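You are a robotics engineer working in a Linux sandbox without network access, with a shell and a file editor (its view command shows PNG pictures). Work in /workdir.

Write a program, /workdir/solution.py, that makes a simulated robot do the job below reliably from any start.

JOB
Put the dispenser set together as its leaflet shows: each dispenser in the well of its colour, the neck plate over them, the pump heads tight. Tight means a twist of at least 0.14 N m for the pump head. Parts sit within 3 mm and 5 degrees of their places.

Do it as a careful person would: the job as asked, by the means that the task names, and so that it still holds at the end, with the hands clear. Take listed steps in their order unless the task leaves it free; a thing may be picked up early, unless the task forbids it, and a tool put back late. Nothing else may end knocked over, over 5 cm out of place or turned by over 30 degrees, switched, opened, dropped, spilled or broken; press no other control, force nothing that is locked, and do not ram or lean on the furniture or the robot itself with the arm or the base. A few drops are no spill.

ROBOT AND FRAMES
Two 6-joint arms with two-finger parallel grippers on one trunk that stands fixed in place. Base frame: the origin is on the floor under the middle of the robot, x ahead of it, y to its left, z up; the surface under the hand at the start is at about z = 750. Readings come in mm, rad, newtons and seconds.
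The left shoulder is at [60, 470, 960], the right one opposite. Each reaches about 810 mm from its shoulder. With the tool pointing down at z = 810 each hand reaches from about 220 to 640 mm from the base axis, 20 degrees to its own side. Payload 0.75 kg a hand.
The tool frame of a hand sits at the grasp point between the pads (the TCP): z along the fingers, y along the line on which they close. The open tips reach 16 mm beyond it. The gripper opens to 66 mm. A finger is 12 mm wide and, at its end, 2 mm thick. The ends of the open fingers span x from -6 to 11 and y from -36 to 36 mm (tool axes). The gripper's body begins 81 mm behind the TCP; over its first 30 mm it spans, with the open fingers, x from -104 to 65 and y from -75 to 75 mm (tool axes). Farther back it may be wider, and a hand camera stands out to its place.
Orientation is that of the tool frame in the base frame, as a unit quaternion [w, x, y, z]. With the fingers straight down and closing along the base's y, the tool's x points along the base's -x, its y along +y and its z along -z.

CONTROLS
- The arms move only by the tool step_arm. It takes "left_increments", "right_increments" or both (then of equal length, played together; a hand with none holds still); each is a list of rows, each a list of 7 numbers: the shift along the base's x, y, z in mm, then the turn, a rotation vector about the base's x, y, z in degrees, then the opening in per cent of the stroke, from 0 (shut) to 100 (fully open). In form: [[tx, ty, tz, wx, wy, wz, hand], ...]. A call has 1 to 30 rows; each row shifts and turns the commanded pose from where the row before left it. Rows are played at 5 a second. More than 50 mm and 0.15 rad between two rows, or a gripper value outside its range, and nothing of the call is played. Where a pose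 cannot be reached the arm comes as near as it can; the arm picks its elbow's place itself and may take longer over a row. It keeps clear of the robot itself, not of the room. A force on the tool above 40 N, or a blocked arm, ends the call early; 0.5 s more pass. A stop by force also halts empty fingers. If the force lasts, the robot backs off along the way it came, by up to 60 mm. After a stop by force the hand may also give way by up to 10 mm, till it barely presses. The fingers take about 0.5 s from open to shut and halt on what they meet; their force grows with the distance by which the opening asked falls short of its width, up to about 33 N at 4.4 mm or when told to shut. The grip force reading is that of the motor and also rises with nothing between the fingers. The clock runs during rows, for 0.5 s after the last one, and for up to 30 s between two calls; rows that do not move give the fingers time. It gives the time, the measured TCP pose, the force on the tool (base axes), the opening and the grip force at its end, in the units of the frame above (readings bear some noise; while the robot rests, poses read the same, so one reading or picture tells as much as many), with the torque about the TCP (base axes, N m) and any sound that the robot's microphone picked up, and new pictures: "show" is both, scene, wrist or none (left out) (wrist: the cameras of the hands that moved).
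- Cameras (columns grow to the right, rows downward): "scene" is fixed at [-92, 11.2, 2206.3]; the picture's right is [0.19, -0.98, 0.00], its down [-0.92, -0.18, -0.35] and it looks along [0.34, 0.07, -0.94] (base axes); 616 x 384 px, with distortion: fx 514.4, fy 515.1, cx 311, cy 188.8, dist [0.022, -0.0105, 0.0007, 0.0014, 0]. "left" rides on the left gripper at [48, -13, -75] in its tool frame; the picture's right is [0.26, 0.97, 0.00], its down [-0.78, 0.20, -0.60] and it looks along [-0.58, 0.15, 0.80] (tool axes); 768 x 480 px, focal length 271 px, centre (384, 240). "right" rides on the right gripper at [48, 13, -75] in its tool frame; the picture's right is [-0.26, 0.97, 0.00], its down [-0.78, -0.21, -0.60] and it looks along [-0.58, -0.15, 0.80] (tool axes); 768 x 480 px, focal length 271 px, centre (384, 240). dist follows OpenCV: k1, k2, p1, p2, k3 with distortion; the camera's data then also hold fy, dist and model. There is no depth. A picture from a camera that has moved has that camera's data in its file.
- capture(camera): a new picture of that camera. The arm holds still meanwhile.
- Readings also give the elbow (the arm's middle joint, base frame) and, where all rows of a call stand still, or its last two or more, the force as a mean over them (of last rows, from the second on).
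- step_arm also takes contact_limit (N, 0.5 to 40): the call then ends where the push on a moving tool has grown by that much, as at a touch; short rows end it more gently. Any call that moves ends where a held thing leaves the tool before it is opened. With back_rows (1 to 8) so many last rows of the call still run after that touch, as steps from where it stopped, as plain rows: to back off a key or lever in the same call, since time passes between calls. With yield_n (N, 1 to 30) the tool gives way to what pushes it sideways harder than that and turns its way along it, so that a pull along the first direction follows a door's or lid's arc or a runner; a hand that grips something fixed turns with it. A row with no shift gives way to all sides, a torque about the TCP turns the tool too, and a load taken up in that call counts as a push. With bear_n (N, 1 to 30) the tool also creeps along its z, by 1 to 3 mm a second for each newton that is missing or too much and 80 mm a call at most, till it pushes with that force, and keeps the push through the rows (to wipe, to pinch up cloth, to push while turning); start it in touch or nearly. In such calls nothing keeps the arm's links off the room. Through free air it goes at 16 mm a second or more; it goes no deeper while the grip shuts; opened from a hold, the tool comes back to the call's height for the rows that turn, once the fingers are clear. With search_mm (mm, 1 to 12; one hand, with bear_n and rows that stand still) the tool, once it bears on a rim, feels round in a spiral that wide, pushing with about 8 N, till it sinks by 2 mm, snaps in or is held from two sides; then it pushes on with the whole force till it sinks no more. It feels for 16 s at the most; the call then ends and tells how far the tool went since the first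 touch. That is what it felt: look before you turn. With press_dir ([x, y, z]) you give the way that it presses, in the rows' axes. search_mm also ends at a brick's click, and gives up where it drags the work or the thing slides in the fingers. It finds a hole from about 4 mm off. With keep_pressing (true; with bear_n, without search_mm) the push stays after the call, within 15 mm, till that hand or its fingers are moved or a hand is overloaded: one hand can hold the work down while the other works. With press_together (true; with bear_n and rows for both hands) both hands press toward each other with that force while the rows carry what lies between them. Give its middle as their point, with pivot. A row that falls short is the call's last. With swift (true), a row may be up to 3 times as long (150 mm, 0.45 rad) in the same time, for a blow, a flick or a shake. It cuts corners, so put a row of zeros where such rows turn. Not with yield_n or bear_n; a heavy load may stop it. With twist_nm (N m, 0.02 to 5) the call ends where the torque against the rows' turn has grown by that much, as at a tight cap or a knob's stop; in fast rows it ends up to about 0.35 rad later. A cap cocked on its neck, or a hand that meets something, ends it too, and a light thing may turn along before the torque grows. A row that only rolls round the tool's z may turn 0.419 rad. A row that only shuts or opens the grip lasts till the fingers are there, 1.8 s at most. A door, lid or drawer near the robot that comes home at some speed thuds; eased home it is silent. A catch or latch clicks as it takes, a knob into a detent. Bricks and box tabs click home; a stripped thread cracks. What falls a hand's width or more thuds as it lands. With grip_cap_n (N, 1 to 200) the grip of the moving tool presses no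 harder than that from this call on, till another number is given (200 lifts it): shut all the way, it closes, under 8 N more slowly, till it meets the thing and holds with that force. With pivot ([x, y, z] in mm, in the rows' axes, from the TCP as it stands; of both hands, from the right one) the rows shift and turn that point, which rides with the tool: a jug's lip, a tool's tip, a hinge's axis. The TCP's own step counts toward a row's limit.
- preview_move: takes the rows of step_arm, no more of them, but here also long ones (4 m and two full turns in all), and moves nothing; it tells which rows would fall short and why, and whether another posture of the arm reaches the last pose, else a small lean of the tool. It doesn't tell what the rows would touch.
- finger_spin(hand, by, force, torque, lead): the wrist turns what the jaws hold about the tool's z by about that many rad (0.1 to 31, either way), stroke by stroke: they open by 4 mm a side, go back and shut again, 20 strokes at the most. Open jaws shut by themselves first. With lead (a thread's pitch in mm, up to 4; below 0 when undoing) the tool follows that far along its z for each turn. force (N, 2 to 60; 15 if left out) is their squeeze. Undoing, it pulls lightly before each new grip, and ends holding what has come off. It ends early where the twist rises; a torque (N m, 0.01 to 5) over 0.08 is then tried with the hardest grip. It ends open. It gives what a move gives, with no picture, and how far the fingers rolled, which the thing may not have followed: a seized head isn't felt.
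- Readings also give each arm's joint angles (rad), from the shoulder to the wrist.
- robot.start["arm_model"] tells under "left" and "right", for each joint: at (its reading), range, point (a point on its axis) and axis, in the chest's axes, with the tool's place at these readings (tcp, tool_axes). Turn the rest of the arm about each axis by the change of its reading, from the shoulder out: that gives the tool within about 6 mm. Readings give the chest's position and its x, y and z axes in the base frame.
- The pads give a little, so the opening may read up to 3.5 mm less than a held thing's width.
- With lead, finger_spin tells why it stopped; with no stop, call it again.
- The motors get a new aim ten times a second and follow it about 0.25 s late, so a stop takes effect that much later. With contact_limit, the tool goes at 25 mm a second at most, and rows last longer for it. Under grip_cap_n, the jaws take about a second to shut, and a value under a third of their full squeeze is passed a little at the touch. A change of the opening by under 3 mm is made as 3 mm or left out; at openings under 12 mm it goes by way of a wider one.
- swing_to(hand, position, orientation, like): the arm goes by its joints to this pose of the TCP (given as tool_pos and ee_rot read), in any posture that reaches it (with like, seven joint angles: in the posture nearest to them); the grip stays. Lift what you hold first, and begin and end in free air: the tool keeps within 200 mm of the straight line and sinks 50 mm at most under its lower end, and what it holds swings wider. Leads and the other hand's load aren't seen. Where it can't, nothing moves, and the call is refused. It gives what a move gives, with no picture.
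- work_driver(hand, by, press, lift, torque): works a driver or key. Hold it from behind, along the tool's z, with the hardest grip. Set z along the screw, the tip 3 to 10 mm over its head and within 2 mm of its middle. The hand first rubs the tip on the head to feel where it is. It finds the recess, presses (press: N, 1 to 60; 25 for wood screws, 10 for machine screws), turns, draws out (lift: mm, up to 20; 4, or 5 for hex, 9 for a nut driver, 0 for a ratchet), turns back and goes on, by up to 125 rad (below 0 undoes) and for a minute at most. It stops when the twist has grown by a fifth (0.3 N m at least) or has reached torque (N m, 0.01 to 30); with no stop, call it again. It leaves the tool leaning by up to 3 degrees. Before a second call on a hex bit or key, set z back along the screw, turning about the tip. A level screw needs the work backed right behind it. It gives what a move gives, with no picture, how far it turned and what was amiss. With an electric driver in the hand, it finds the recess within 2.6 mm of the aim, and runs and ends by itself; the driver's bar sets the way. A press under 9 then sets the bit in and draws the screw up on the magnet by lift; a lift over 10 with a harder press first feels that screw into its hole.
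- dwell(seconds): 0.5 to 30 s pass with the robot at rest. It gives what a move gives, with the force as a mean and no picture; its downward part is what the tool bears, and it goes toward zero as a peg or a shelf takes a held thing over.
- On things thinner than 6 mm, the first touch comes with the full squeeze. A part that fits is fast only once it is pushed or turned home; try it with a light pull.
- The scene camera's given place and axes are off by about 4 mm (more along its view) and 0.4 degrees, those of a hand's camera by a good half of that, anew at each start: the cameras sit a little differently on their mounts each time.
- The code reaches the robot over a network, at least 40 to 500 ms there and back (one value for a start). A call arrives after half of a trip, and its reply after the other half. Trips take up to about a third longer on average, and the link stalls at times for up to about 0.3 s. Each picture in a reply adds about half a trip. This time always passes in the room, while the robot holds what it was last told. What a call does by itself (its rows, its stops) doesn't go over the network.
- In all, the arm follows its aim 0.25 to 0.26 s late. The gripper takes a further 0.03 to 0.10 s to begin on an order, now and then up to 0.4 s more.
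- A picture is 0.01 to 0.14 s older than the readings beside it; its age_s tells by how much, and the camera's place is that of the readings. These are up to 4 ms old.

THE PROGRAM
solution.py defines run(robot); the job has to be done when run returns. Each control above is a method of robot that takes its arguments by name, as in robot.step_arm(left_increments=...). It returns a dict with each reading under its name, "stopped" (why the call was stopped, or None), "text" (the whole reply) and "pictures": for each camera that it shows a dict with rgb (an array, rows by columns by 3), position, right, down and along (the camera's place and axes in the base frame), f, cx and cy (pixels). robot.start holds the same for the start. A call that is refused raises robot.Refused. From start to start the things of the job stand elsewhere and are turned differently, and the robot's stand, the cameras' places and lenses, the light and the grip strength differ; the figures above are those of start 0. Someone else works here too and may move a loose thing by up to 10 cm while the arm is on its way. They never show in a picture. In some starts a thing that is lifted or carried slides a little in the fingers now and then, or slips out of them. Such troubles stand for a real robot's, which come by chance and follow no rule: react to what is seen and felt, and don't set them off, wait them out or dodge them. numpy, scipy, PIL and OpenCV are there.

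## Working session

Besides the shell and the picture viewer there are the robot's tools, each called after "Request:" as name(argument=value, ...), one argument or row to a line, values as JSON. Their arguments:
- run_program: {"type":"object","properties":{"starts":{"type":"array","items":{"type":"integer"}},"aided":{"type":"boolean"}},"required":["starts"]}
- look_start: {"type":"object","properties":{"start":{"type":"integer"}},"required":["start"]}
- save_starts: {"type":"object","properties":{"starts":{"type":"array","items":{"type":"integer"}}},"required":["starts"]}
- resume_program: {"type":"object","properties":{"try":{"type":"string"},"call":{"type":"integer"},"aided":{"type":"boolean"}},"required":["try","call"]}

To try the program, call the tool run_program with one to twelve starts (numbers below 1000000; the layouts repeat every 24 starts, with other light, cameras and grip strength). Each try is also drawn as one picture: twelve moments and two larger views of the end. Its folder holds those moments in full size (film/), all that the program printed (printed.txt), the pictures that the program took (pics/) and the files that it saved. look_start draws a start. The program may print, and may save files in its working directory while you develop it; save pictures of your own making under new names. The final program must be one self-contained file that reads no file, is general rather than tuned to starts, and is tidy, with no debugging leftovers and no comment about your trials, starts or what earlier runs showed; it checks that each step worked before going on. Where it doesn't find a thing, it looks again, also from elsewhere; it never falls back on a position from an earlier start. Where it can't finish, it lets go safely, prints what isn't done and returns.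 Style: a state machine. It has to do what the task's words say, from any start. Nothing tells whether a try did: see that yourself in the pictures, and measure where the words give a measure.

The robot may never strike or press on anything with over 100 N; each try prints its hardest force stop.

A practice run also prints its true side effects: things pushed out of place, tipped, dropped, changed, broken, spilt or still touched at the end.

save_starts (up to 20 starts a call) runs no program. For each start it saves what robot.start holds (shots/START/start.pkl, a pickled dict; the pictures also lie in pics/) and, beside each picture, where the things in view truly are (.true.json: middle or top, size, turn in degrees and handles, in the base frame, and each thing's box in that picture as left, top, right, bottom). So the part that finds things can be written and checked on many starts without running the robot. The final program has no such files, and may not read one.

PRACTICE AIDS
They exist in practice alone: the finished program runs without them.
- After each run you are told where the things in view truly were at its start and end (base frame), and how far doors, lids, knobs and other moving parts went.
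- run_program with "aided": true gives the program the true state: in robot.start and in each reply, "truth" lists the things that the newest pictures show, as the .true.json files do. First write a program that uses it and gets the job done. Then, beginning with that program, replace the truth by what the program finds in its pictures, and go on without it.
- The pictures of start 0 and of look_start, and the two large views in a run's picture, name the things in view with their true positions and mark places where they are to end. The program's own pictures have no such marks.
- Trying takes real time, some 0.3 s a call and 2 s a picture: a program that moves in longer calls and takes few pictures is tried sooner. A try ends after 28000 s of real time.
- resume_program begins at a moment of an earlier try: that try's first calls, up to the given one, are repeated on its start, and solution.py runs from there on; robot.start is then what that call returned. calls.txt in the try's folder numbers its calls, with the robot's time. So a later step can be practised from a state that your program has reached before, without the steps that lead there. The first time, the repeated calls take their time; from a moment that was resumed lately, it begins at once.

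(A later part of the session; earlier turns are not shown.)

```bash
cd /workdir && ls && wc -l src/*.py && cat mk.sh && cat src/h_room.py
```

```text
__pycache__
bak
dev
mk.sh
pics
runs
shots
solution.py
src
start0
tmp
   106 src/a_geom.py
    83 src/b_kin.py
   337 src/c_shapes.py
    78 src/d_view.py
   130 src/e_cal.py
    66 src/f_terrain.py
   149 src/g_find.py
   103 src/g_fit.py
   118 src/h_room.py
   294 src/i_arm.py
   261 src/j_eyes.py
   267 src/k_plan.py
   267 src/l_job.py
  2259 total
#!/bin/sh
# dev build; "./mk.sh final" gives the plain program
cd /workdir
if [ "$1" = final ]; then cat src/*.py | grep -v '# DEV' > solution.py; else cat src/*.py dev/wrap.py "$@" > solution.py; fi
python3 -m py_compile solution.py
# -------------------------------------------------------------- the room

# Heights of the parts' origins over the caddy's when they sit; a pump head before it is screwed down.
SEAT_HEIGHT = {Bottle: 43.0, Plate: 79.0, Pump: 84.0}
THREAD_PITCH, THREAD_LENGTH = 3.0, 6.0


class Room:
    """What is known of the things on the table, and how much space they leave."""

    def __init__(self):
        self.board, self.caddy, self.plate = Board(), Caddy(), Plate()
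        self.bottles = [Bottle(colour) for colour in COLOURS]
        self.pumps = [Pump() for _ in WELLS]
        self.pieces = [*self.bottles, self.plate, *self.pumps]
        self.parts = [self.board, self.caddy, *self.pieces]
        self.terrain = Terrain()
        self.surveyed, self.unsure = False, True

    def known(self, *but):
        return [part for part in self.parts if part.pose is not None and part not in but]

    def seats(self, part):
        """The poses at which a piece sits in the set, whether they are free or not."""
        wells, count = {Bottle: ([part.well], 4), Plate: ([0], 2), Pump: (WELLS, 24)}[type(part)]
        return self.caddy.pose @ np.array([pose([x, 0, SEAT_HEIGHT[type(part)]], spin(2, 2 * np.pi * k / count))
                                           for x in wells for k in range(count)])

    def seat(self, part):
        """The seat nearest to the piece."""
        return min(self.seats(part), key=lambda seat: norm(gap(part.pose, seat) * [1, 1, 1, 10, 10, 10]))

    def niches(self, part):
        """Poses at which a part sits in or round others that are known."""
        if part is self.caddy:
            return [bottle.pose @ pose(axes=spin(2, turn)) @ pose([x, 0, -SEAT_HEIGHT[Bottle]])
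                    for bottle in self.bottles if abs(apply(inv(self.board.pose), bottle.place)[2] - 64) < 4
                    for turn in (0, np.pi / 2) for x in WELLS]
        if self.caddy.pose is None or part is self.board:
            return []
        holes = [self.board.pose @ pose([205, y, 56]) for y in Board.HOLES if part in self.pumps]
        return [*self.seats(part)[::24], *holes]

    def offset(self, part):
        """The step from a piece's nearest seat to where it is; endless while either is unknown."""
        if part.pose is None or self.caddy.pose is None:
            return np.full(6, np.inf)
        return gap(self.seat(part), part.pose)

    def sits(self, part):
        """Whether a piece is in its seat, which leaves it hardly any play; a pump head, straight on a thread."""
        off = self.offset(part)
        if isinstance(part, Pump):
            return norm(off[:2]) < 4.5 and -12 < off[2] < 4 and norm(off[3:5]) < 6.5 * DEG
        return norm(off[:2]) < 6 and abs(off[2]) < 5 and norm(off[3:]) < 6.5 * DEG

    def caught(self, part):
        """Whether a piece is so far into its seat that it can be let go; a pump head may be cocked on the rim."""
        off = self.offset(part)
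        shift, turn = (10, norm(off[3:5]) / 25) if isinstance(part, Pump) else (2.5, norm(off[3:]) / 6)
        return self.sits(part) or (norm(off[:2]) < shift and -12 < off[2] < part.CAUGHT and turn < DEG)

    def on_neck(self, part):
        return isinstance(part, Pump) and self.caught(part)

    def well_under(self, pump):
        return round(apply(inv(self.caddy.pose), self.seat(pump)[:3, 3])[0])

    def covered(self):
        return self.bottles if self.sits(self.plate) else []

    def assembly(self):
        return Group(self.known(self.board, *self.loose()), self.caddy.pose, "caddy")

    def whole(self, part):
        """The part with all that it holds."""
        return self.assembly() if part is self.caddy else Group([part], part.pose)

    def loose(self):
        return [part for part in self.known(self.board, self.caddy, *self.covered())
                if not self.sits(part) and not self.on_neck(part)]

    def shift(self, part, where):
        """Notes a part's new pose; the caddy stays level and takes along all that it holds."""
        if part is not self.caddy:
            part.pose = where
            return
        motion = pose(where[:3, 3], frame(self.board.pose[:3, 2], where[:3, 1])) @ inv(part.pose)
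        for member in self.assembly().parts:
            member.pose = motion @ member.pose

    def height(self, points):
        """How far points are over the board or table, or, while unsure, over what may stand there."""
        if self.unsure:
            return points[..., 2] - (TABLE_Z + 135)
        local = apply(inv(self.board.pose), points)
        return local[..., 2] + np.clip((abs(local[..., :2]) - self.board.extent[:2]).max(-1) - 3, 0, 8)

    def space(self, tools, balls, bodies, grazing=False):
        """The least distance from everything of balls that ride on each tool pose.

        When grazing, mere points may come close to the board and table.
        """
        points = apply(tools, balls[:, :3])
        height = self.height(points) * np.where(grazing & (balls[:, 3] == 0), 60, 1)
        distance = np.minimum(height, self.terrain.distance(points))
        for body in [PLATFORM, *bodies]:
            distance = np.minimum(distance, (body.block if body is self.board else body).distance(points))
        return (distance - balls[:, 3]).min(-1)

    def arm_space(self, side, joints, balls, bodies, grazing=False):
        """The same for arm postures, with the forearm."""
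        tools, points, axes = chain(side, joints)
        forearms = pose(points[..., 2, :], frame(axes[..., 3, :], axes[..., 2, :]))
        sleeve = np.array([(0, 0, z, 45) for z in np.linspace(0, FOREARM, 7)])
        return np.minimum(self.space(tools, balls, bodies, grazing), self.space(forearms, sleeve, bodies))
```

```bash
cd /workdir && cat src/l_job.py
```

```text
# ------------------------------------------------------- the state machine

State = enum.Enum("State", "SURVEY CHOOSE PICK LIFT CARRY LOWER RELEASE SLIDE SETTLE SCREW CHECK "
                           "RECOVER LOOK_AGAIN PUT_BACK GIVE_UP END")

# Twists (N m) over that of turning freely that mean tight if felt once, twice and three times in a row.
TIGHT_TWISTS = (0.28, 0.2, 0.16)
MOST_SETBACKS, MOST_STATES, MOST_ATTEMPTS = 25, 350, 3


class Job:
    """Each state is a method that does one step, checks it and names the next state."""

    def __init__(self, robot):
        self.robot, self.room, calibration = robot, Room(), Calibration()
        self.arms = [Arm(robot, side, calibration, self.room) for side in SIDES]
        self.arms[0].other, self.arms[1].other = self.arms[::-1]
        self.eyes = Eyes(self.arms, self.room, calibration)
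        self.planner = Planner(self.arms, self.room)
        self.move = self.taken_at = self.pump = None
        self.tight, self.setbacks, self.attempts = set(), 0, 0

    def run(self, state=State.SURVEY):
        for count in itertools.count():
            if state is State.END:
                return
            if count > MOST_STATES or self.setbacks > MOST_SETBACKS:
                state = State.GIVE_UP
            try:
                state = getattr(self, state.name.lower())()
            except (Setback, self.robot.Refused) as trouble:
                print(f"{state.name}: {trouble}")
                self.setbacks += 3 if state in (State.SURVEY, State.LOOK_AGAIN) else 1
                state = State.END if state is State.GIVE_UP else State.RECOVER

    def glance(self):
        return [arm.look() for arm in self.arms]

    def survey(self):
        self.eyes.take_stock(self.eyes.survey(self.glance()))
        return State.CHOOSE

    def choose(self):
        room = self.room
        self.tight &= {room.well_under(pump) for pump in room.pumps if room.on_neck(pump)}
        for self.pump in room.pumps:
            if room.on_neck(self.pump) and room.well_under(self.pump) not in self.tight:
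                self.eyes.inspect(self.eyes.nearer_arm(self.pump), self.pump)
                return State.SCREW if room.sits(self.pump) else State.SETTLE
        if not room.loose():
            return State.CHECK
        self.move, self.attempts = self.planner.next_move(), 0
        return State.PICK

    def grasp(self):
        """The move's grasp on the part as it is now known to lie; a pump head's roll makes no odds."""
        at = self.move.part.pose
        if isinstance(self.move.part, Pump):
            at = pose(at[:3, 3], frame(at[:3, 2], self.move.origin[:3, 1]))
        return at @ inv(self.move.hold)

    def pick(self):
        move, arm, part = self.move, self.move.arm, self.move.part
        views = self.eyes.inspect(arm, part)
        if size(gap(move.origin @ inv(move.hold), self.grasp())) > 5:
            self.setbacks += 0.2
            return State.CHOOSE
        arm.asked_opening = move.opening
        arm.travel(backed(self.grasp(), APPROACH))
        view = arm.look()
        self.eyes.confirm(part, view)
        self.eyes.keep_track(views + [view], part)
        if arm.glide(self.grasp()) > 5:
            raise Setback(f"the hand did not get to the {part.name}")
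        arm.take(part, move.width)
        self.taken_at = arm.tool
        return State.SLIDE if move.use is Use.DRAG else State.LIFT

    def lift(self):
        arm = self.move.arm
        self.attempts += 1
        arm.lift()
        self.eyes.measure_hold(arm, [arm.look()])
        move = self.attempts <= MOST_ATTEMPTS and self.planner.with_load(self.move)
        self.move = move or self.move
        return State.CARRY if move else State.PUT_BACK

    def over_goal(self, rise):
        return shifted(self.move.goal, rise * Z) @ inv(self.move.arm.hold)

    def stops(self):
        return self.move.part.STOPS if self.move.use is Use.SEAT else Part.STOPS

    def carry(self):
        """Brings the load over its goal, and the other hand's camera to where it sees it go down."""
        arm, part, stops = self.move.arm, self.move.part, self.stops()
        arm.other.park()
        arm.travel(self.over_goal(stops[0] + RUN_UP))
        arm.claims = [self.over_goal(0), backed(self.over_goal(0), APPROACH)]
        low = self.over_goal(stops[-1])
        screens = [*self.room.known(), *arm_bodies(arm.side, low, arm.opening)]
        self.eyes.examine(arm.other, apply(self.move.goal, part.RIM), screens, [(low @ arm.mount)[:3, 3]], margin=45)
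        return State.LOWER

    def sight(self):
        """Measures the load and its seat with both cameras."""
        move, views = self.move, self.glance()
        self.eyes.measure_hold(move.arm, views)
        if move.use is Use.SEAT:
            self.move = move._replace(goal=self.eyes.sight_seat(move.part, move.goal, views))

    def lower(self):
        """Lines the load up and lets it down; if it meets something on the way, it is lifted for a new try."""
        arm, part = self.move.arm, self.move.part
        for rise in self.stops():
            for _ in range(3):
                if arm.glide(self.over_goal(rise + RUN_UP), tolerance=2) > 8:
                    return State.LIFT
                self.sight()
                if norm(arm.miss(self.over_goal(rise + RUN_UP))[0]) < 4:
                    break
            arm.glide(self.over_goal(rise), tolerance=0.9)
        if arm.glide(self.over_goal(2.5 if self.move.use is Use.SEAT else 1.5), stride=8, tolerance=1.4) < 8:
            return State.RELEASE
        self.eyes.measure_hold(arm, self.glance())
        arrived = self.room.caught(part) or norm(part.place - self.move.goal[:3, 3]) < 6
        return State.RELEASE if arrived else State.LIFT

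    def release(self):
        """Lets go; a piece that has caught on its seat's rim is first shoved to and fro."""
        room, arm, part, width = self.room, self.move.arm, self.move.part, self.move.width
        if self.move.use is Use.SEAT:
            arm.grip(width + 6)
            arm.load = None
            for _ in range(3):
                if self.eyes.refit(part, self.glance(), freedom(2, 3, 4)) > FAIR and room.sits(part):
                    break
                arm.jiggle(width)
            arm.grip(width + RELEASE)
        arm.let_go()
        views = self.glance()
        if self.eyes.refit(part, views, freedom(4, 4)) > GOOD:
            self.eyes.keep_track(views)
        else:
            self.eyes.inspect(arm, part)
        return State.CHOOSE

    def slide(self):
        """Draws the set, or a bottle that cannot be lifted where it lies, to a better place."""
        arm, part = self.move.arm, self.move.part
        arm.load = None
        if arm.drag(shifted(self.move.goal, 3 * Z) @ inv(arm.hold)) > 12:
            self.setbacks += 1
        where = arm.tool @ arm.hold
        self.room.shift(part, shifted(where, (part.pose - where)[2, 3] * Z))
        arm.let_go()
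        self.eyes.inspect(arm, part)
        return State.CHOOSE

    def straddle(self, width):
        """Brings the fingers down on both sides of the pump head's collar or of its top."""
        arm = self.eyes.nearer_arm(self.pump)
        tool = self.planner.straddle(arm, self.pump, width)
        arm.asked_opening = width + RELEASE
        arm.travel(backed(tool, 45))
        self.eyes.confirm(self.pump, arm.look())
        if arm.glide(tool, tolerance=0.9) > 5:
            raise Setback("the hand did not get round the pump head")
        return arm

    def settle(self):
        """Shoves a cocked pump head to and fro, so that it drops onto its thread."""
        arm = self.straddle(Pump.COLLAR)
        arm.grip(Pump.COLLAR + 6)
        arm.jiggle(Pump.COLLAR)
        arm.let_go()
        self.setbacks += 0.5
        return State.CHOOSE

    def stroke(self, twists):
        """Turns the pump head by its top, clear of the other nozzles, as far as the wrist goes; tells if it got tight."""
        pump, arm = self.pump, self.straddle(Pump.HEAD)
        arm.pinch(pump, Pump.HEAD)
        start, extra, tight = arm.joints[5], np.ones(1), False
        while not tight and arm.joints[5] < HIGHEST[5] - 0.2:
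            twists.append(arm.roll(min(0.25 if extra[-1] < 0.08 else 0.1, HIGHEST[5] - 0.12 - arm.joints[5])))
            extra = np.r_[0, 0, twists] - np.clip(np.median(twists[:12]), 0, 0.06)
            tight = any(extra[-count:].min() > twist for count, twist in enumerate(TIGHT_TWISTS, 1))
        arm.roll(-0.02)
        turn = start - arm.joints[5]
        pump.pose = pump.pose @ pose(turn * THREAD_PITCH / (2 * np.pi) * Z, spin(2, turn))
        arm.let_go()
        return tight

    def screw(self):
        """Screws a pump head down till it is tight, and sees that it has sunk along its thread."""
        twists = []
        for _ in range(6):
            tight = self.stroke(twists)
            if tight or self.room.offset(self.pump)[2] < -THREAD_LENGTH - 1:
                self.eyes.inspect(self.eyes.nearer_arm(self.pump), self.pump)
            if not self.room.sits(self.pump):
                break
            if tight and self.room.offset(self.pump)[2] < -THREAD_LENGTH / 2:
                self.tight.add(self.room.well_under(self.pump))
                return State.CHOOSE
        raise Setback("the pump head did not screw down tight")

    def check(self):
        room = self.room
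        views = [view for arm in self.arms for view in self.eyes.look_at(room.plate, arm)]
        self.eyes.keep_track(views, room.caddy, room.plate, *room.pumps)
        if self.undone():
            raise Setback("; ".join(self.undone()))
        for arm in self.arms:
            arm.park()
        print("The dispenser set is put together.")
        return State.END

    def recover(self):
        """Brings the hands clear, and first a part that is being carried back to where it was."""
        for arm in self.arms:
            arm.claims = []
            if arm.load in self.room.loose():
                arm.grip(0)
                if arm.holding():
                    return State.PUT_BACK
                arm.load.pose = None
            if arm.asked_opening < FULL_OPENING:
                arm.let_go()
        return State.SURVEY if self.eyes.cloud is None else State.LOOK_AGAIN

    def look_again(self):
        self.room.unsure = True
        for arm in self.arms:
            arm.withdraw()
        self.eyes.take_stock(self.eyes.tour_board())
        return State.CHOOSE

    def put_back(self):
        arm = self.move.arm
        arm.withdraw()
        arm.other.park()
        arm.travel(shifted(self.taken_at, 45 * Z))
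        arm.glide(self.taken_at, stride=6, tolerance=1.5)
        arm.let_go()
        self.move.part.pose = self.move.origin
        self.setbacks += 0.5
        return State.LOOK_AGAIN

    def undone(self):
        return ([f"a {part.name} is not in its place" for part in self.room.pieces if not self.room.sits(part)]
                + ["a pump head is not tight"] * (len(WELLS) - len(self.tight)))

    def give_up(self):
        print("Not done: " + "; ".join(self.undone() or ["the last check"]))
        if any(arm.holding() for arm in self.arms):
            self.put_back()
        for arm in self.arms:
            if arm.asked_opening < FULL_OPENING:
                arm.let_go()
            arm.park()
        return State.END


def run(robot):
    Job(robot).run()
```

```bash
cd /workdir && cat src/i_arm.py
```

```text
# ---------------------------------------------------------------- the arms

TOUCH, STRAIN = 4.0, 25.0  # N against a motion: that bear out a contact, and that end it in any case
PATIENCE = 8.0  # how far the aim may run on ahead of a hand that is held back
CARE = np.array([1, 1, 0.45, 45, 45, 45])  # how much the errors of a pose count
APPROACH = 50.0  # how far behind a grasp the straight approach begins
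RELEASE = 12.0  # how much wider the fingers open to let go


class Setback(Exception):
    """A step did not work out, so that the robot has to look and think again."""


class Arm:
    """Moves one arm in the room's true frame, and keeps its readings.

    A joint sticks till its aim leads it by its friction; lead tells, from -1
    to 1, how much of that dead band each joint's aim has taken up. The bias is
    what the last picture showed to be left of the tool's error in this posture.
    """

    def __init__(self, robot, side, calibration, room):
        self.robot, self.side, self.calibration, self.room = robot, side, calibration, room
        self.note(robot.start)
        self.lead, self.aimed, self.bias, self.asked_opening = np.zeros(6), np.zeros(6), pose(), FULL_OPENING
        self.other = self.load = self.hold = self.mount = None
        self.claims, self.goal = [], self.read
        self.random = np.random.default_rng(SIDES.index(side))

    def note(self, reply):
        def get(key):
            return np.array(reply[f"{self.side}_{key}"], float)

        joints = np.delete(get("joint angles"), 2)
        joints[[0, 3, 5]] *= -SIGN[self.side]
        self.read = pose(get("tool_pos"), forward(self.side, joints)[:3, :3])
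        self.force, self.torque, self.opening = get("contact_force"), get("ft_torque"), float(get("opening"))

    @property
    def tool(self):
        return self.bias @ self.calibration.true_tool(self.side, self.read)

    @property
    def joints(self):
        return inverse(self.side, self.tool)

    def bodies(self):
        return arm_bodies(self.side, self.tool, self.opening)

    def balls(self):
        load = [carried(self.hold, self.load.balls)] if self.load else []
        return np.vstack([hand_balls(self.opening), *load])

    def obstacles(self):
        """The parts, and the other arm both where it is and where it is about to go."""
        claimed = [body for tool in self.other.claims for body in arm_bodies(self.other.side, tool, FULL_OPENING)]
        return self.room.known(self.load) + self.other.bodies() + claimed

    def view(self, picture):
        view = View(self.side, picture, self.read, self.opening, self.other.bodies(), self.calibration)
        self.mount = view.mount
        return view

    def look(self):
        """A new view, lined up with the known things in it."""
        view = self.view(self.robot.capture(camera=self.side)["pictures"][self.side])
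        if self.room.surveyed:
            loads, origin = [arm.load for arm in (self, self.other) if arm.load], pose(apply(self.tool, 60 * Z))
            scene = Group(self.room.known(*loads), origin)
            if fit(scene, [view], loads, freedom(1.5, 0.25)) > FAIR:
                self.bias = origin @ inv(scene.pose)
            view.locate(self.calibration, self.bias)
        return view

    def play(self, changes):
        """Plays rows that change the joints' aims, each counted from now."""
        before = inverse(self.side, self.read)
        aim = before + (self.lead - SAG) * friction(self.side, before)
        rows = [[*step[:3], *step[3:] / DEG, 100 * self.asked_opening / FULL_OPENING]
                for step in itertools.starmap(gap, itertools.pairwise(forward(self.side, [aim, *(aim + changes)])))]
        for start in range(0, len(rows), 30):
            reply = self.robot.step_arm(**{self.side + "_increments": np.array(rows[start:start + 30]).tolist()})
            self.note(reply)
            if self.load:
                self.load.pose = self.tool @ self.hold
            if reply["stopped"]:
                self.lead = SAG.clip(0, 1)
                raise Setback(f"the {self.side} arm was stopped: {reply['stopped']}")
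        moved, self.aimed = inverse(self.side, self.read) - before, self.aimed + changes[-1]
        self.lead = np.where(moved * np.sign(changes[-1]) > 0.012, np.sign(moved),
                             np.clip(self.lead + (changes[-1] - moved) / friction(self.side, before), -1, 1))

    def grip(self, opening):
        self.asked_opening = min(opening, FULL_OPENING)
        self.play(np.zeros((3, 6)))

    def take_up(self, change):
        """Most of the dead band that the joints' aims have to cross to make a change."""
        band = friction(self.side, self.joints)
        return 0.8 * band * (np.sign(change) - self.lead) * np.clip(abs(change) / 0.004 - 0.5, 0, 1)

    def miss(self, tool):
        """The weighted error, at the load's lower end if there is one, and how the joints change it."""
        tip = apply(self.hold, self.load.TIP * Z) if self.load else np.zeros(3)
        return CARE * gap(self.tool @ pose(tip), tool @ pose(tip)), CARE[:, None] * jacobian(self.side, self.joints, tip)

    def way_to(self, tool):
        """The joints' change to a pose nearby; the jerky shoulder and elbow are not stirred for a trifle."""
        change, rates = inverse(self.side, tool) - self.joints, self.miss(tool)[1]
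        jerks, ways = 0.8 - 0.4 * np.sign(change) * self.lead, []
        for spared in ([], [1], [2], [1, 2]):
            used = np.delete(np.arange(6), spared)
            way = np.zeros(6)
            way[used] = np.linalg.lstsq(rates[:, used], rates @ change)[0]
            ways.append((norm(rates @ (change - way)) - min(jerks[spared].sum(), 1.3), way))
        return min(ways, key=lambda item: item[0])[1]

    def glide(self, tool, stride=15.0, tolerance=1.1):
        """Goes straight to a pose, making up for the soft joints; gives the distance left.

        It ends early where the aim has run on while something holds the hand
        back, and never stays pressing on that.
        """
        if slack(self.side, tool) < -0.03:
            raise Setback("a pose is out of reach")
        start = self.goal if norm(self.miss(self.goal)[0]) < 3 else self.tool
        way, strain, self.goal = gap(start, tool), np.zeros(6), tool
        count, done = int(size(way) / stride) + 1, 0
        for tries in range(-count - int(PATIENCE / stride), 10):
            if norm(self.miss(tool)[0]) < tolerance * (1 + 0.2 * max(tries - 1, 0)):
                break
            change = self.way_to(nudged(start, way * min((done + 1) / count, 1))) * (1 if done < count else 0.8)
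            before, rates = self.joints, jacobian(self.side, self.joints)[:3]
            asked, rows = rates @ change, int(max(norm(rates @ change) / 7, abs(change).max() / 0.06)) + 1
            self.play(self.take_up(change) + np.outer(np.arange(1, rows + 1) / rows, change))
            missed = change - (self.joints - before)
            stuck = rates @ missed @ asked > 0.5 * asked @ asked
            strain, done = missed + strain * stuck, done + (not stuck)
            lag, push = rates @ strain @ unit(asked), -self.force @ unit(asked)
            if push > STRAIN or lag > PATIENCE * (1 if push > TOUCH else 2) * (2 if unit(asked)[2] > 0.3 else 1):
                break
        lag = jacobian(self.side, self.joints)[:3] @ strain
        if norm(self.miss(tool)[0]) > tolerance and norm(lag) > (2 * PATIENCE if unit(lag)[2] > 0.3 else 3):
            self.play(-np.outer((0.5, 1), strain))
        return norm(gap(self.tool, tool)[:3])

    def drag(self, tool):
        """Draws something straight along against friction and then lets the joints unbend; gives the distance left."""
        start, relaxed, way = self.tool, self.aimed - self.joints, gap(self.tool, tool)
        count, done = int(size(way) / 10) + 1, 0
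        for _ in range(count + 20):
            ahead = nudged(start, way * (done + 1) / count)
            ahead[2, 3] = max(tool[2, 3], self.tool[2, 3] - 1)
            change = inverse(self.side, ahead) - self.joints
            self.play(self.take_up(change) + np.outer((0.3, 0.7, 1), change))
            done += norm(gap(self.tool, ahead)[:2]) < 7
            bend = self.aimed - self.joints - relaxed
            if done == count or norm(self.force[:2]) > STRAIN or abs(bend[0]) > 0.15:
                break
        self.play(np.outer(np.linspace(0, -1, 9)[1:], bend))
        return norm(gap(self.tool, tool)[:2])

    def follow(self, postures):
        """Swings through free air, straight in the joints from each posture to the next."""
        pace, self.bias = 0.6 if self.load else 1.0, pose()
        for posture in postures:
            start = self.joints
            change = posture - start
            bands = friction(self.side, start), friction(self.side, posture)
            change += (np.clip(change / 0.01, -0.8, 0.8) - SAG) * bands[1] - (self.lead - SAG) * bands[0]
            for count in itertools.count(2):
                shares = (1 - np.cos(np.linspace(0, np.pi, count + 1))) / 2
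                path = forward(self.side, start + np.outer(shares, change))
                turns = rotvec(path[1:, :3, :3] @ path[:-1, :3, :3].transpose(0, 2, 1))
                if (norm(np.diff(path[:, :3, 3], axis=0), axis=1).max() < 45 * pace
                        and norm(turns, axis=1).max() < 0.14
                        and np.diff(shares).max() * abs(change).max() < 0.2):
                    break
            self.play(np.outer([*shares[1:], 1], change))
            if norm(gap(self.tool, forward(self.side, posture))[:3]) > 25:
                raise Setback("the arm did not get to the end of its way")

    def route(self, goal, margin=25.0):
        """Postures that lead to the goal's through free air, or None."""
        start, balls, bodies = self.joints, self.balls(), self.obstacles()

        def free(a, b):
            count = int(np.sum(abs(b - a) * [600, 600, 450, 220, 220, 100]) / 25) + 2
            postures = a + np.outer(np.linspace(0, 1, count), b - a)
            if leeway(postures).min() < min(leeway(start), leeway(goal), 0.05):
                return False
            space = self.room.arm_space(self.side, postures, balls, bodies)
            ramp = np.arange(count) * 2.0
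            return np.all(space >= np.minimum(margin, np.minimum(space[0] + ramp, space[-1] + ramp[::-1]) - 3))

        def raised(posture, share):
            lift = self.random.normal(0, 0.12, 6) - self.random.uniform(0, 1) * np.array([0, 0.6, 0.2, 0, 0, 0])
            return np.clip(posture + share * lift, LOWEST + 0.08, HIGHEST - 0.08)

        for attempt in range(80):
            stops = [[], [(start + goal) / 2], [start, goal]][attempt and 1 + attempt // 4 % 2]
            stops = [raised(stop, 0.2 + attempt / 70) for stop in stops]
            if stops and self.room.arm_space(self.side, np.array(stops), balls, bodies).min() < margin:
                continue
            if all(itertools.starmap(free, itertools.pairwise([start, *stops, goal]))):
                return [*stops, goal]
        return None

    def roomy(self, tool):
        """The lowest pose over the given one from which the arm can swing freely."""
        inward = unit((SHOULDER[self.side] - tool[:3, 3]) * [1, 1, 0])
        tools = shifted(tool, np.array([rise * (Z + lean * inward) for rise in range(0, 140, 15) for lean in (0, 0.25)]))
        space = self.room.space(tools, self.balls(), self.obstacles())
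        return tools[np.argmax(np.where(slack(self.side, tools) > 0.03, np.minimum(space, 25), -np.inf))]

    def withdraw(self):
        above = self.roomy(self.tool)
        if size(gap(self.tool, above)) > 1:
            self.glide(above, stride=25, tolerance=4)

    def travel(self, tool, tolerance=2.0):
        self.withdraw()
        above = self.roomy(tool)
        postures = slack(self.side, above) > 0 and self.route(inverse(self.side, above))
        if not postures:
            raise Setback("no free way for the arm")
        self.follow(postures)
        self.glide(above, tolerance=2 * tolerance)
        self.glide(tool, stride=20, tolerance=tolerance)

    def park(self):
        rest = pose([270, 400 * SIGN[self.side], 1080], DOWN)
        if norm(gap(self.tool, rest)[:3]) > 60:
            self.travel(rest, tolerance=20)

    def pinch(self, part, width):
        self.grip(0)
        if not width - 4.5 < self.opening < width + 3:
            raise Setback(f"the fingers did not close on the {part.name}")

    def take(self, part, width):
        """Takes on a load, which slides to the middle between the fingers."""
        self.pinch(part, width)
        self.load, self.hold = part, inv(self.tool) @ part.pose
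        self.hold[1, 3] = 0

    def holding(self):
        return self.load is not None and self.opening > 2

    def lift(self):
        """Raises the load clear of its place."""
        tools = [shifted(self.tool, rise * Z) for rise in (45, 25, 10, 0)]
        self.glide(max(tools, key=lambda tool: slack(self.side, tool) > 0), tolerance=4)
        self.withdraw()

    def let_go(self):
        """Opens the fingers a little, backs away along them and opens them wide."""
        self.load = None
        if self.asked_opening == 0:
            self.grip(self.opening + RELEASE)
        ways = [backed(self.tool, APPROACH), shifted(self.tool, 30 * Z), self.tool]
        self.glide(max(ways, key=lambda tool: slack(self.side, tool) > 0), tolerance=4)
        self.withdraw()
        self.grip(FULL_OPENING)
        self.claims = []

    def jiggle(self, width):
        """Shoves what lies loose between the fingers a little to either side."""
        middle, reach = self.goal, (self.opening - width) / 2 + 2.6
        middle = shifted(middle, (self.tool - middle)[2, 3] * Z)
        for shift in (reach, -reach, 0):
            self.glide(middle @ pose(shift * Y), tolerance=1.3)

    def roll(self, turn):
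        """Turns clockwise about the tool's axis, sinking with the thread; gives the twist against it."""
        self.goal = self.goal @ pose(turn * THREAD_PITCH / (2 * np.pi) * Z)
        change = 0.5 * self.way_to(self.goal) + turn * np.eye(6)[5]
        self.goal = self.goal @ pose(axes=spin(2, turn))
        self.play(np.outer(np.linspace(0, 1, int(abs(turn) / 0.125) + 2)[1:], change))
        return -self.torque @ self.read[:3, 2]

    def outlooks(self, target, near, far, lowest=45 * DEG, count=1200):
        """Reachable tool poses, with their eyes, that have the target above the fingers in the picture."""
        draw = self.random.uniform
        rise, turn = np.arcsin(draw(np.sin(lowest), 1, count)), draw(-np.pi, np.pi, count)
        back = (spin(2, turn) @ spin(1, -rise))[..., 0]
        eyes = target + back * draw(near, far, (count, 1))
        ray = np.c_[draw(-0.25, 0.25, count), draw(-0.58, -0.48, count), np.ones(count)]
        axes = frame(-back, self.random.normal(size=(count, 3))) @ frame(ray, Y).transpose(0, 2, 1)
        tools = pose(eyes, axes) @ inv(self.calibration.true_mount(self.side, self.mount))
        keep = (slack(self.side, tools) > 0.1) & (abs(inverse(self.side, tools)[:, 3]) < 1.7)
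        return tools[keep], eyes[keep]
```

```bash
cd /workdir && cat src/j_eyes.py
```

```text
# ------------------------------------------------------------ looking round


class Eyes:
    """Takes the hand cameras to where they see well, and keeps the room up to date."""

    def __init__(self, arms, room, calibration):
        self.arms, self.room, self.calibration = arms, room, calibration
        self.cloud = None

    def visit(self, arm, tools, merits, margin=30.0):
        """A view from the best of the tool poses that the arm gets to, as a list of one or none."""
        order = np.argsort(-merits)[:150]
        postures = inverse(arm.side, tools[order])
        free = self.room.arm_space(arm.side, postures, arm.balls(), arm.obstacles()) > margin
        for posture in postures[free][:4]:
            route = arm.route(posture)
            if route:
                arm.follow(route)
                return [arm.look()]
        return []

    def tour(self, targets, origin, near, far):
        """Views from unlike postures of targets on the table's left half, and of their mirror images."""
        views, weights = [], np.array([2, 2, 2, 1, 1.5, 0.7])
        for arm in self.arms:
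            arm.other.park()
            taken = [arm.joints * weights]
            for x, y in targets:
                tools = arm.outlooks(np.r_[origin[:2] + (x, y * SIGN[arm.side]), TABLE_Z + 10], near, far)[0][:150]
                distances = cdist(inverse(arm.side, tools) * weights, taken)
                views += self.visit(arm, tools, distances.min(1) - 0.25 * distances[:, -1])
                taken.append(arm.joints * weights)
        return views

    def examine(self, arm, points, bodies, eyes=(), count=1, margin=30.0):
        """Close views of the points, from directions unlike those of the given eyes and of each other."""
        target, eyes, views = points.mean(0), list(eyes), []
        near = np.clip(2 * norm(points - target, axis=1).max(), 150, 240)
        for _ in range(count):
            tools, spots = arm.outlooks(target, near, 380, lowest=20 * DEG, count=3000)
            hidden = np.any([body.hides(points, spots[:, None], 1.0)
                             for body in [PLATFORM, *bodies, *arm.other.bodies()]], 0).mean(1)
            sight = target + np.multiply.outer(np.linspace(0.2, 1, 16), spots - target)
            merits = (-3 * hidden - 2 * (self.room.terrain.distance(sight).min(0) < 1)
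                      - norm(spots - target, axis=1) / 200 - 0.1 * norm(inverse(arm.side, tools) - arm.joints, axis=1))
            if eyes:
                merits += 2 * np.min([np.sin(angle(spots - target, eye - target)) for eye in eyes], 0).clip(0, 0.8)
            views += self.visit(arm, tools, merits, margin)
            eyes += [view.eye for view in views]
        return views

    def calibrate(self, views):
        for view in views:
            self.calibration.add(view, TABLE_Z + 5)
        self.calibration.solve(TABLE_Z + 5)
        for view in views:
            view.locate(self.calibration)

    def survey(self, start):
        """Calibrates the arms from high up, finds the board and maps what stands round it."""
        room = self.room
        views = start + self.tour([(330, 230), (500, 230), (520, 60), (400, 0), (330, 60), (420, 150)],
                                  40 * Y, 330, 450)
        self.calibrate(views)
        if self.calibration.doubt > 2:
            raise Setback("the pictures do not fit together")
        self.find([room.board], views, {})
        triples = self.look_beyond_board()
        close = self.tour_board(mapped_from=triples)
        self.calibrate(close + [triple[1] for triple in triples])
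        return views + close + [triple[1] for triple in triples]

    def look_beyond_board(self):
        """Triples of views, a short step apart, of the board's surroundings."""
        shots = {"right": [((0, -360, 20), -300, X), ((150, -150, 100), -190, Y)],
                 "left": [((150, 60, 100), 110, Y), ((170, 370, 140), 330, Y), ((-20, 440, 20), 380, -X)]}
        board, triples = self.room.board.place, []
        for arm in self.arms[::-1]:
            arm.other.park()
            for target, y, across in shots[arm.side]:
                eye = np.array([290, board[1] + y, TABLE_Z + 380])
                ray = board + target - eye
                tool = pose(eye, frame(ray, np.cross(ray, across)) @ frame([0, -0.55, 1], Y).T) @ inv(arm.mount)
                triples.append([view for x, y in ((-22, 28), (0, 0), (28, 22))
                                for view in self.visit(arm, shifted(tool, [[x, y * SIGN[arm.side], 0]]), np.ones(1), 0)])
        return [triple for triple in triples if len(triple) == 3]

    def tour_board(self, mapped_from=()):
        if mapped_from:
            self.cloud = np.vstack([Terrain.stereo(middle, [a, b]) for a, middle, b in mapped_from])
            self.room.terrain.build(self.cloud, self.room.board, [])
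        return self.tour([(-70, 40), (-70, 200), (-30, 290), (60, 270), (130, 150), (60, 30), (0, 160)],
                         self.room.board.place, 220, 340)

    def allowed(self, points):
        """Where a part may be: near the board, and inside nothing else."""
        room = self.room
        if room.board.pose is None:
            return np.ones(len(points), bool)
        free = [body.distance(points) > 2 for body in [PLATFORM, *room.known()] if not isinstance(body, Bottle)]
        return (np.all(free, 0) & (abs(apply(inv(room.board.pose), points))[:, :2] < (430, 280)).all(1)
                & (room.terrain.distance(points + 25 * Z) > 0) & (PLATFORM.distance(points + 50 * Z) > 15))

    def nearer_arm(self, part):
        return min(self.arms, key=lambda arm: stretch(arm.side, part.place))

    def look_at(self, part, arm=None, count=2):
        arm = arm or self.nearer_arm(part)
        arm.other.park()
        shape = self.room.whole(part)
        return self.examine(arm, apply(part.pose, shape.balls[::12, :3]), self.room.known(*shape.parts), count=count)

    def find(self, parts, views, last):
        """Searches the views for those of the like parts that are missing, adding close views in case of doubt."""
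        room, missing = self.room, [part for part in parts if part.pose is None]
        for attempt in itertools.takewhile(lambda _: missing, itertools.count()):
            niches = room.niches(missing[0]) + [last[part] for part in missing if part in last]
            finds, placed = search(missing[0], views, room.known(), self.allowed, niches), []
            for merit, twin in finds:
                if missing and merit > SURE and all(norm(twin.place - part.place) > 24 for part in room.known() if part in parts):
                    placed.append(missing.pop())
                    placed[-1].pose = twin.pose
            if not placed:
                if attempt >= 2 or not finds or self.cloud is None:
                    raise Setback(f"a {missing[0].name} was not found")
                views += self.look_at(finds[0][1], count=3)

    def refit(self, part, views, play, widely=False):
        """Fits a part near its pose, which it keeps if it is not there; gives the quality.

        The caddy is fitted together with what it holds, and stays level.
        """
        room, poses, shape, others = self.room, [part.pose], part, self.room.known(part)
        if part is room.caddy:
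            shape, play = room.assembly(), play * [1, 1, 0.2, 0.05, 0.05, 0.7]
            others = room.known(*shape.parts)
            poses += [*shoves(shape, views, others)] if widely else []
        elif room.on_neck(part):
            seat = room.seat(part)
            poses += [seat, backed(seat, 5)] + [seat @ pose(7.5 * Z, rot(10 * DEG * axis)) for axis in ring(1, 0, count=6)[:, :3]]
        elif part in room.pieces and room.caddy.pose is not None and norm(gap(room.seat(part), part.pose)[:2]) < 10:
            poses.append(room.seat(part))
        elif isinstance(part, Pump) and play[0, 0] > 3:
            poses += [shifted(part.pose, rolled * np.cross(part.pose[:3, 2], Z)) for rolled in (-16, -8, 8, 16)]
        views = nearest(views, shape, others)
        quality, where = best_fit(shape, poses, views, others, play)
        if POOR < quality < GOOD and part in room.loose() and abs(where[2, np.argmax(part.extent)]) < 0.5:
            slid = shifted(where, np.outer((0, -30, -20, -10, 10, 20, 30), where[:3, np.argmax(part.extent)]))
            quality, where = best_fit(part, slid, views, others, play)
        if quality > FAIR:
            room.shift(part, where)
            if part in room.bottles and room.sits(part):
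                part.pose = room.seat(part)
        return quality

    def take_stock(self, views):
        """Finds every part: where it last was if it surely is there, else wherever it shows best."""
        room, last = self.room, {}
        self.refit(room.board, views, freedom(5, 1.5, 1, 0.2))
        for part in room.known(room.board, *room.covered()):
            if self.refit(part, views, freedom(4, 4)) < GOOD:
                views += self.look_at(part)
                if self.refit(part, views, freedom(5, 4), widely=True) < (FAIR if part is room.caddy else GOOD):
                    last[part], part.pose = part.pose, None
        for bottle in room.bottles:
            self.find([bottle], views, last)
        if room.caddy.pose is None:
            self.find([room.caddy], views, last)
            self.read_labels(views)
        self.find([room.plate], views, last)
        self.find(room.pumps, views, last)
        self.cloud = room.terrain.build(self.cloud, room.board, room.known())
        room.surveyed, room.unsure = True, False

    def read_labels(self, views):
        """Tells each bottle its well by the colours of the caddy's labels, if need be from close by."""
        room, caddy = self.room, self.room.caddy
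        labels = np.vstack([lattice(x + np.arange(-18, 19, 6), [-30.5], (-2, 10)) for x in WELLS])
        ways = [caddy.pose, caddy.pose @ pose(axes=spin(2, np.pi))]

        def readings(where):
            points, total, count = apply(where, labels), np.zeros((3, 3)), np.full((3, 1), 2.0)
            for view in nearest(views, caddy, [], 20):
                if unit(view.eye - caddy.place) @ where[:3, 1] < -0.3:
                    seen = view.sees(points, room.known(caddy)).reshape(3, -1, 1)
                    tints = view.pick(np.dstack([view.tint(colour) for colour in COLOURS]), view.project(points))
                    total += (tints.reshape(3, -1, 3) * seen).sum(1)
                    count += seen.sum(1)
            return [(np.sort((total / count)[order, range(3)])[1:].prod(), order, where)
                    for order in itertools.permutations(range(3))]

        for side in [None, *sorted(ways, key=lambda where: where[0, 1])]:
            for arm in self.arms if side is not None else []:
                arm.other.park()
                views += self.examine(arm, apply(side, labels), room.known(), count=2)
            merit, order, caddy.pose = max(readings(ways[0]) + readings(ways[1]), key=lambda reading: reading[0])
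            self.label_merit = merit, order  # DEV
            if merit > 0.05:
                for bottle, index in zip(room.bottles, order):
                    bottle.well = WELLS[index]
                return
        caddy.pose = None
        raise Setback("the caddy's labels could not be read")

    def keep_track(self, views, *needed):
        """Refits the needed parts and what else the views show well; a part that has left its place is a setback."""
        room = self.room
        for part in room.known(room.board, *[arm.load for arm in self.arms]):
            shape = room.whole(part)
            points, others = apply(part.pose, shape.balls[::5, :3]), room.known(*shape.parts)
            good = [view for view in views
                    if view.sees(points, others).mean() > 0.5 and norm(view.eye - part.place) < 380]
            if part in needed or (len(good) >= 2 and part in [room.caddy, *room.loose()]):
                if self.refit(part, views, freedom(3, 3, 1.5, 1.5)) < (FAIR if part in needed else POOR):
                    raise Setback(f"the {part.name} is not where it was")

    def confirm(self, part, view):
        """A part that the view should show has to be there."""
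        others = self.room.known(part)
        if view.sees(apply(part.pose, part.balls[::5, :3]), others).mean() > 0.4:
            if fit(part.at(part.pose), [view], others, freedom(2, 2, 1, 1)) < POOR:
                raise Setback(f"the {part.name} has been moved")

    def measure_hold(self, arm, views):
        """Finds how the load lies in the fingers, between which it may have slid and swung."""
        part, tool = arm.load, arm.tool
        if not arm.holding():
            raise Setback(f"the {part.name} slipped out of the fingers")
        part.pose = tool @ arm.hold
        pad, (x, y, z) = apply(tool, [3.5, 0, 8]), tool[:3, :3].T
        poses = [pose(pad + slide, rot(swing * DEG * y)) @ pose(-pad) @ part.pose
                 for slide in (0 * x, -10 * Z, 10 * x, -10 * x) for swing in (0, 12, -12, 25, -25, 40, -40)]
        play = np.vstack([np.c_[[3 * x, 3 * z], np.zeros((2, 3))], freedom(1, 1),
                          5 * DEG * np.r_[np.cross(y, part.place - pad), y]])
        quality, where = best_fit(part, poses, views, self.room.known(part), play, GOOD)
        if quality < 0.9 * FAIR:
            raise Setback(f"the {part.name} does not lie in the fingers as it should")
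        part.pose, arm.hold = where, inv(tool) @ where

    def sight_seat(self, part, goal, views):
        """The seat nearest to the goal as the views show it, shifted with the necks that it goes over."""
        room, offsets = self.room, []
        self.keep_track(views, room.caddy)
        seat = room.seat(part.at(goal))
        for bottle in [] if isinstance(part, Bottle) else room.bottles:
            neck = Neck().at(bottle.pose)
            if (part.at(seat).distance(apply(neck.pose, 40 * Z)[None])[0] < 9
                    and fit(neck, views, room.known(bottle), freedom(0.8, 0.1, 0.5)) > GOOD):
                offsets.append(apply(neck.pose, Neck.TIP * Z) - apply(room.seat(bottle), Neck.TIP * Z))
        return shifted(seat, np.sum(offsets, 0) / (len(offsets) + 0.3))

    def inspect(self, arm, part):
        """Takes a close look at a part that has to be where it was."""
        views = self.look_at(part, arm)
        self.keep_track(views, part)
        if self.room.on_neck(part):
            find_nozzle(part, views, self.room.known(part))
        return views
```

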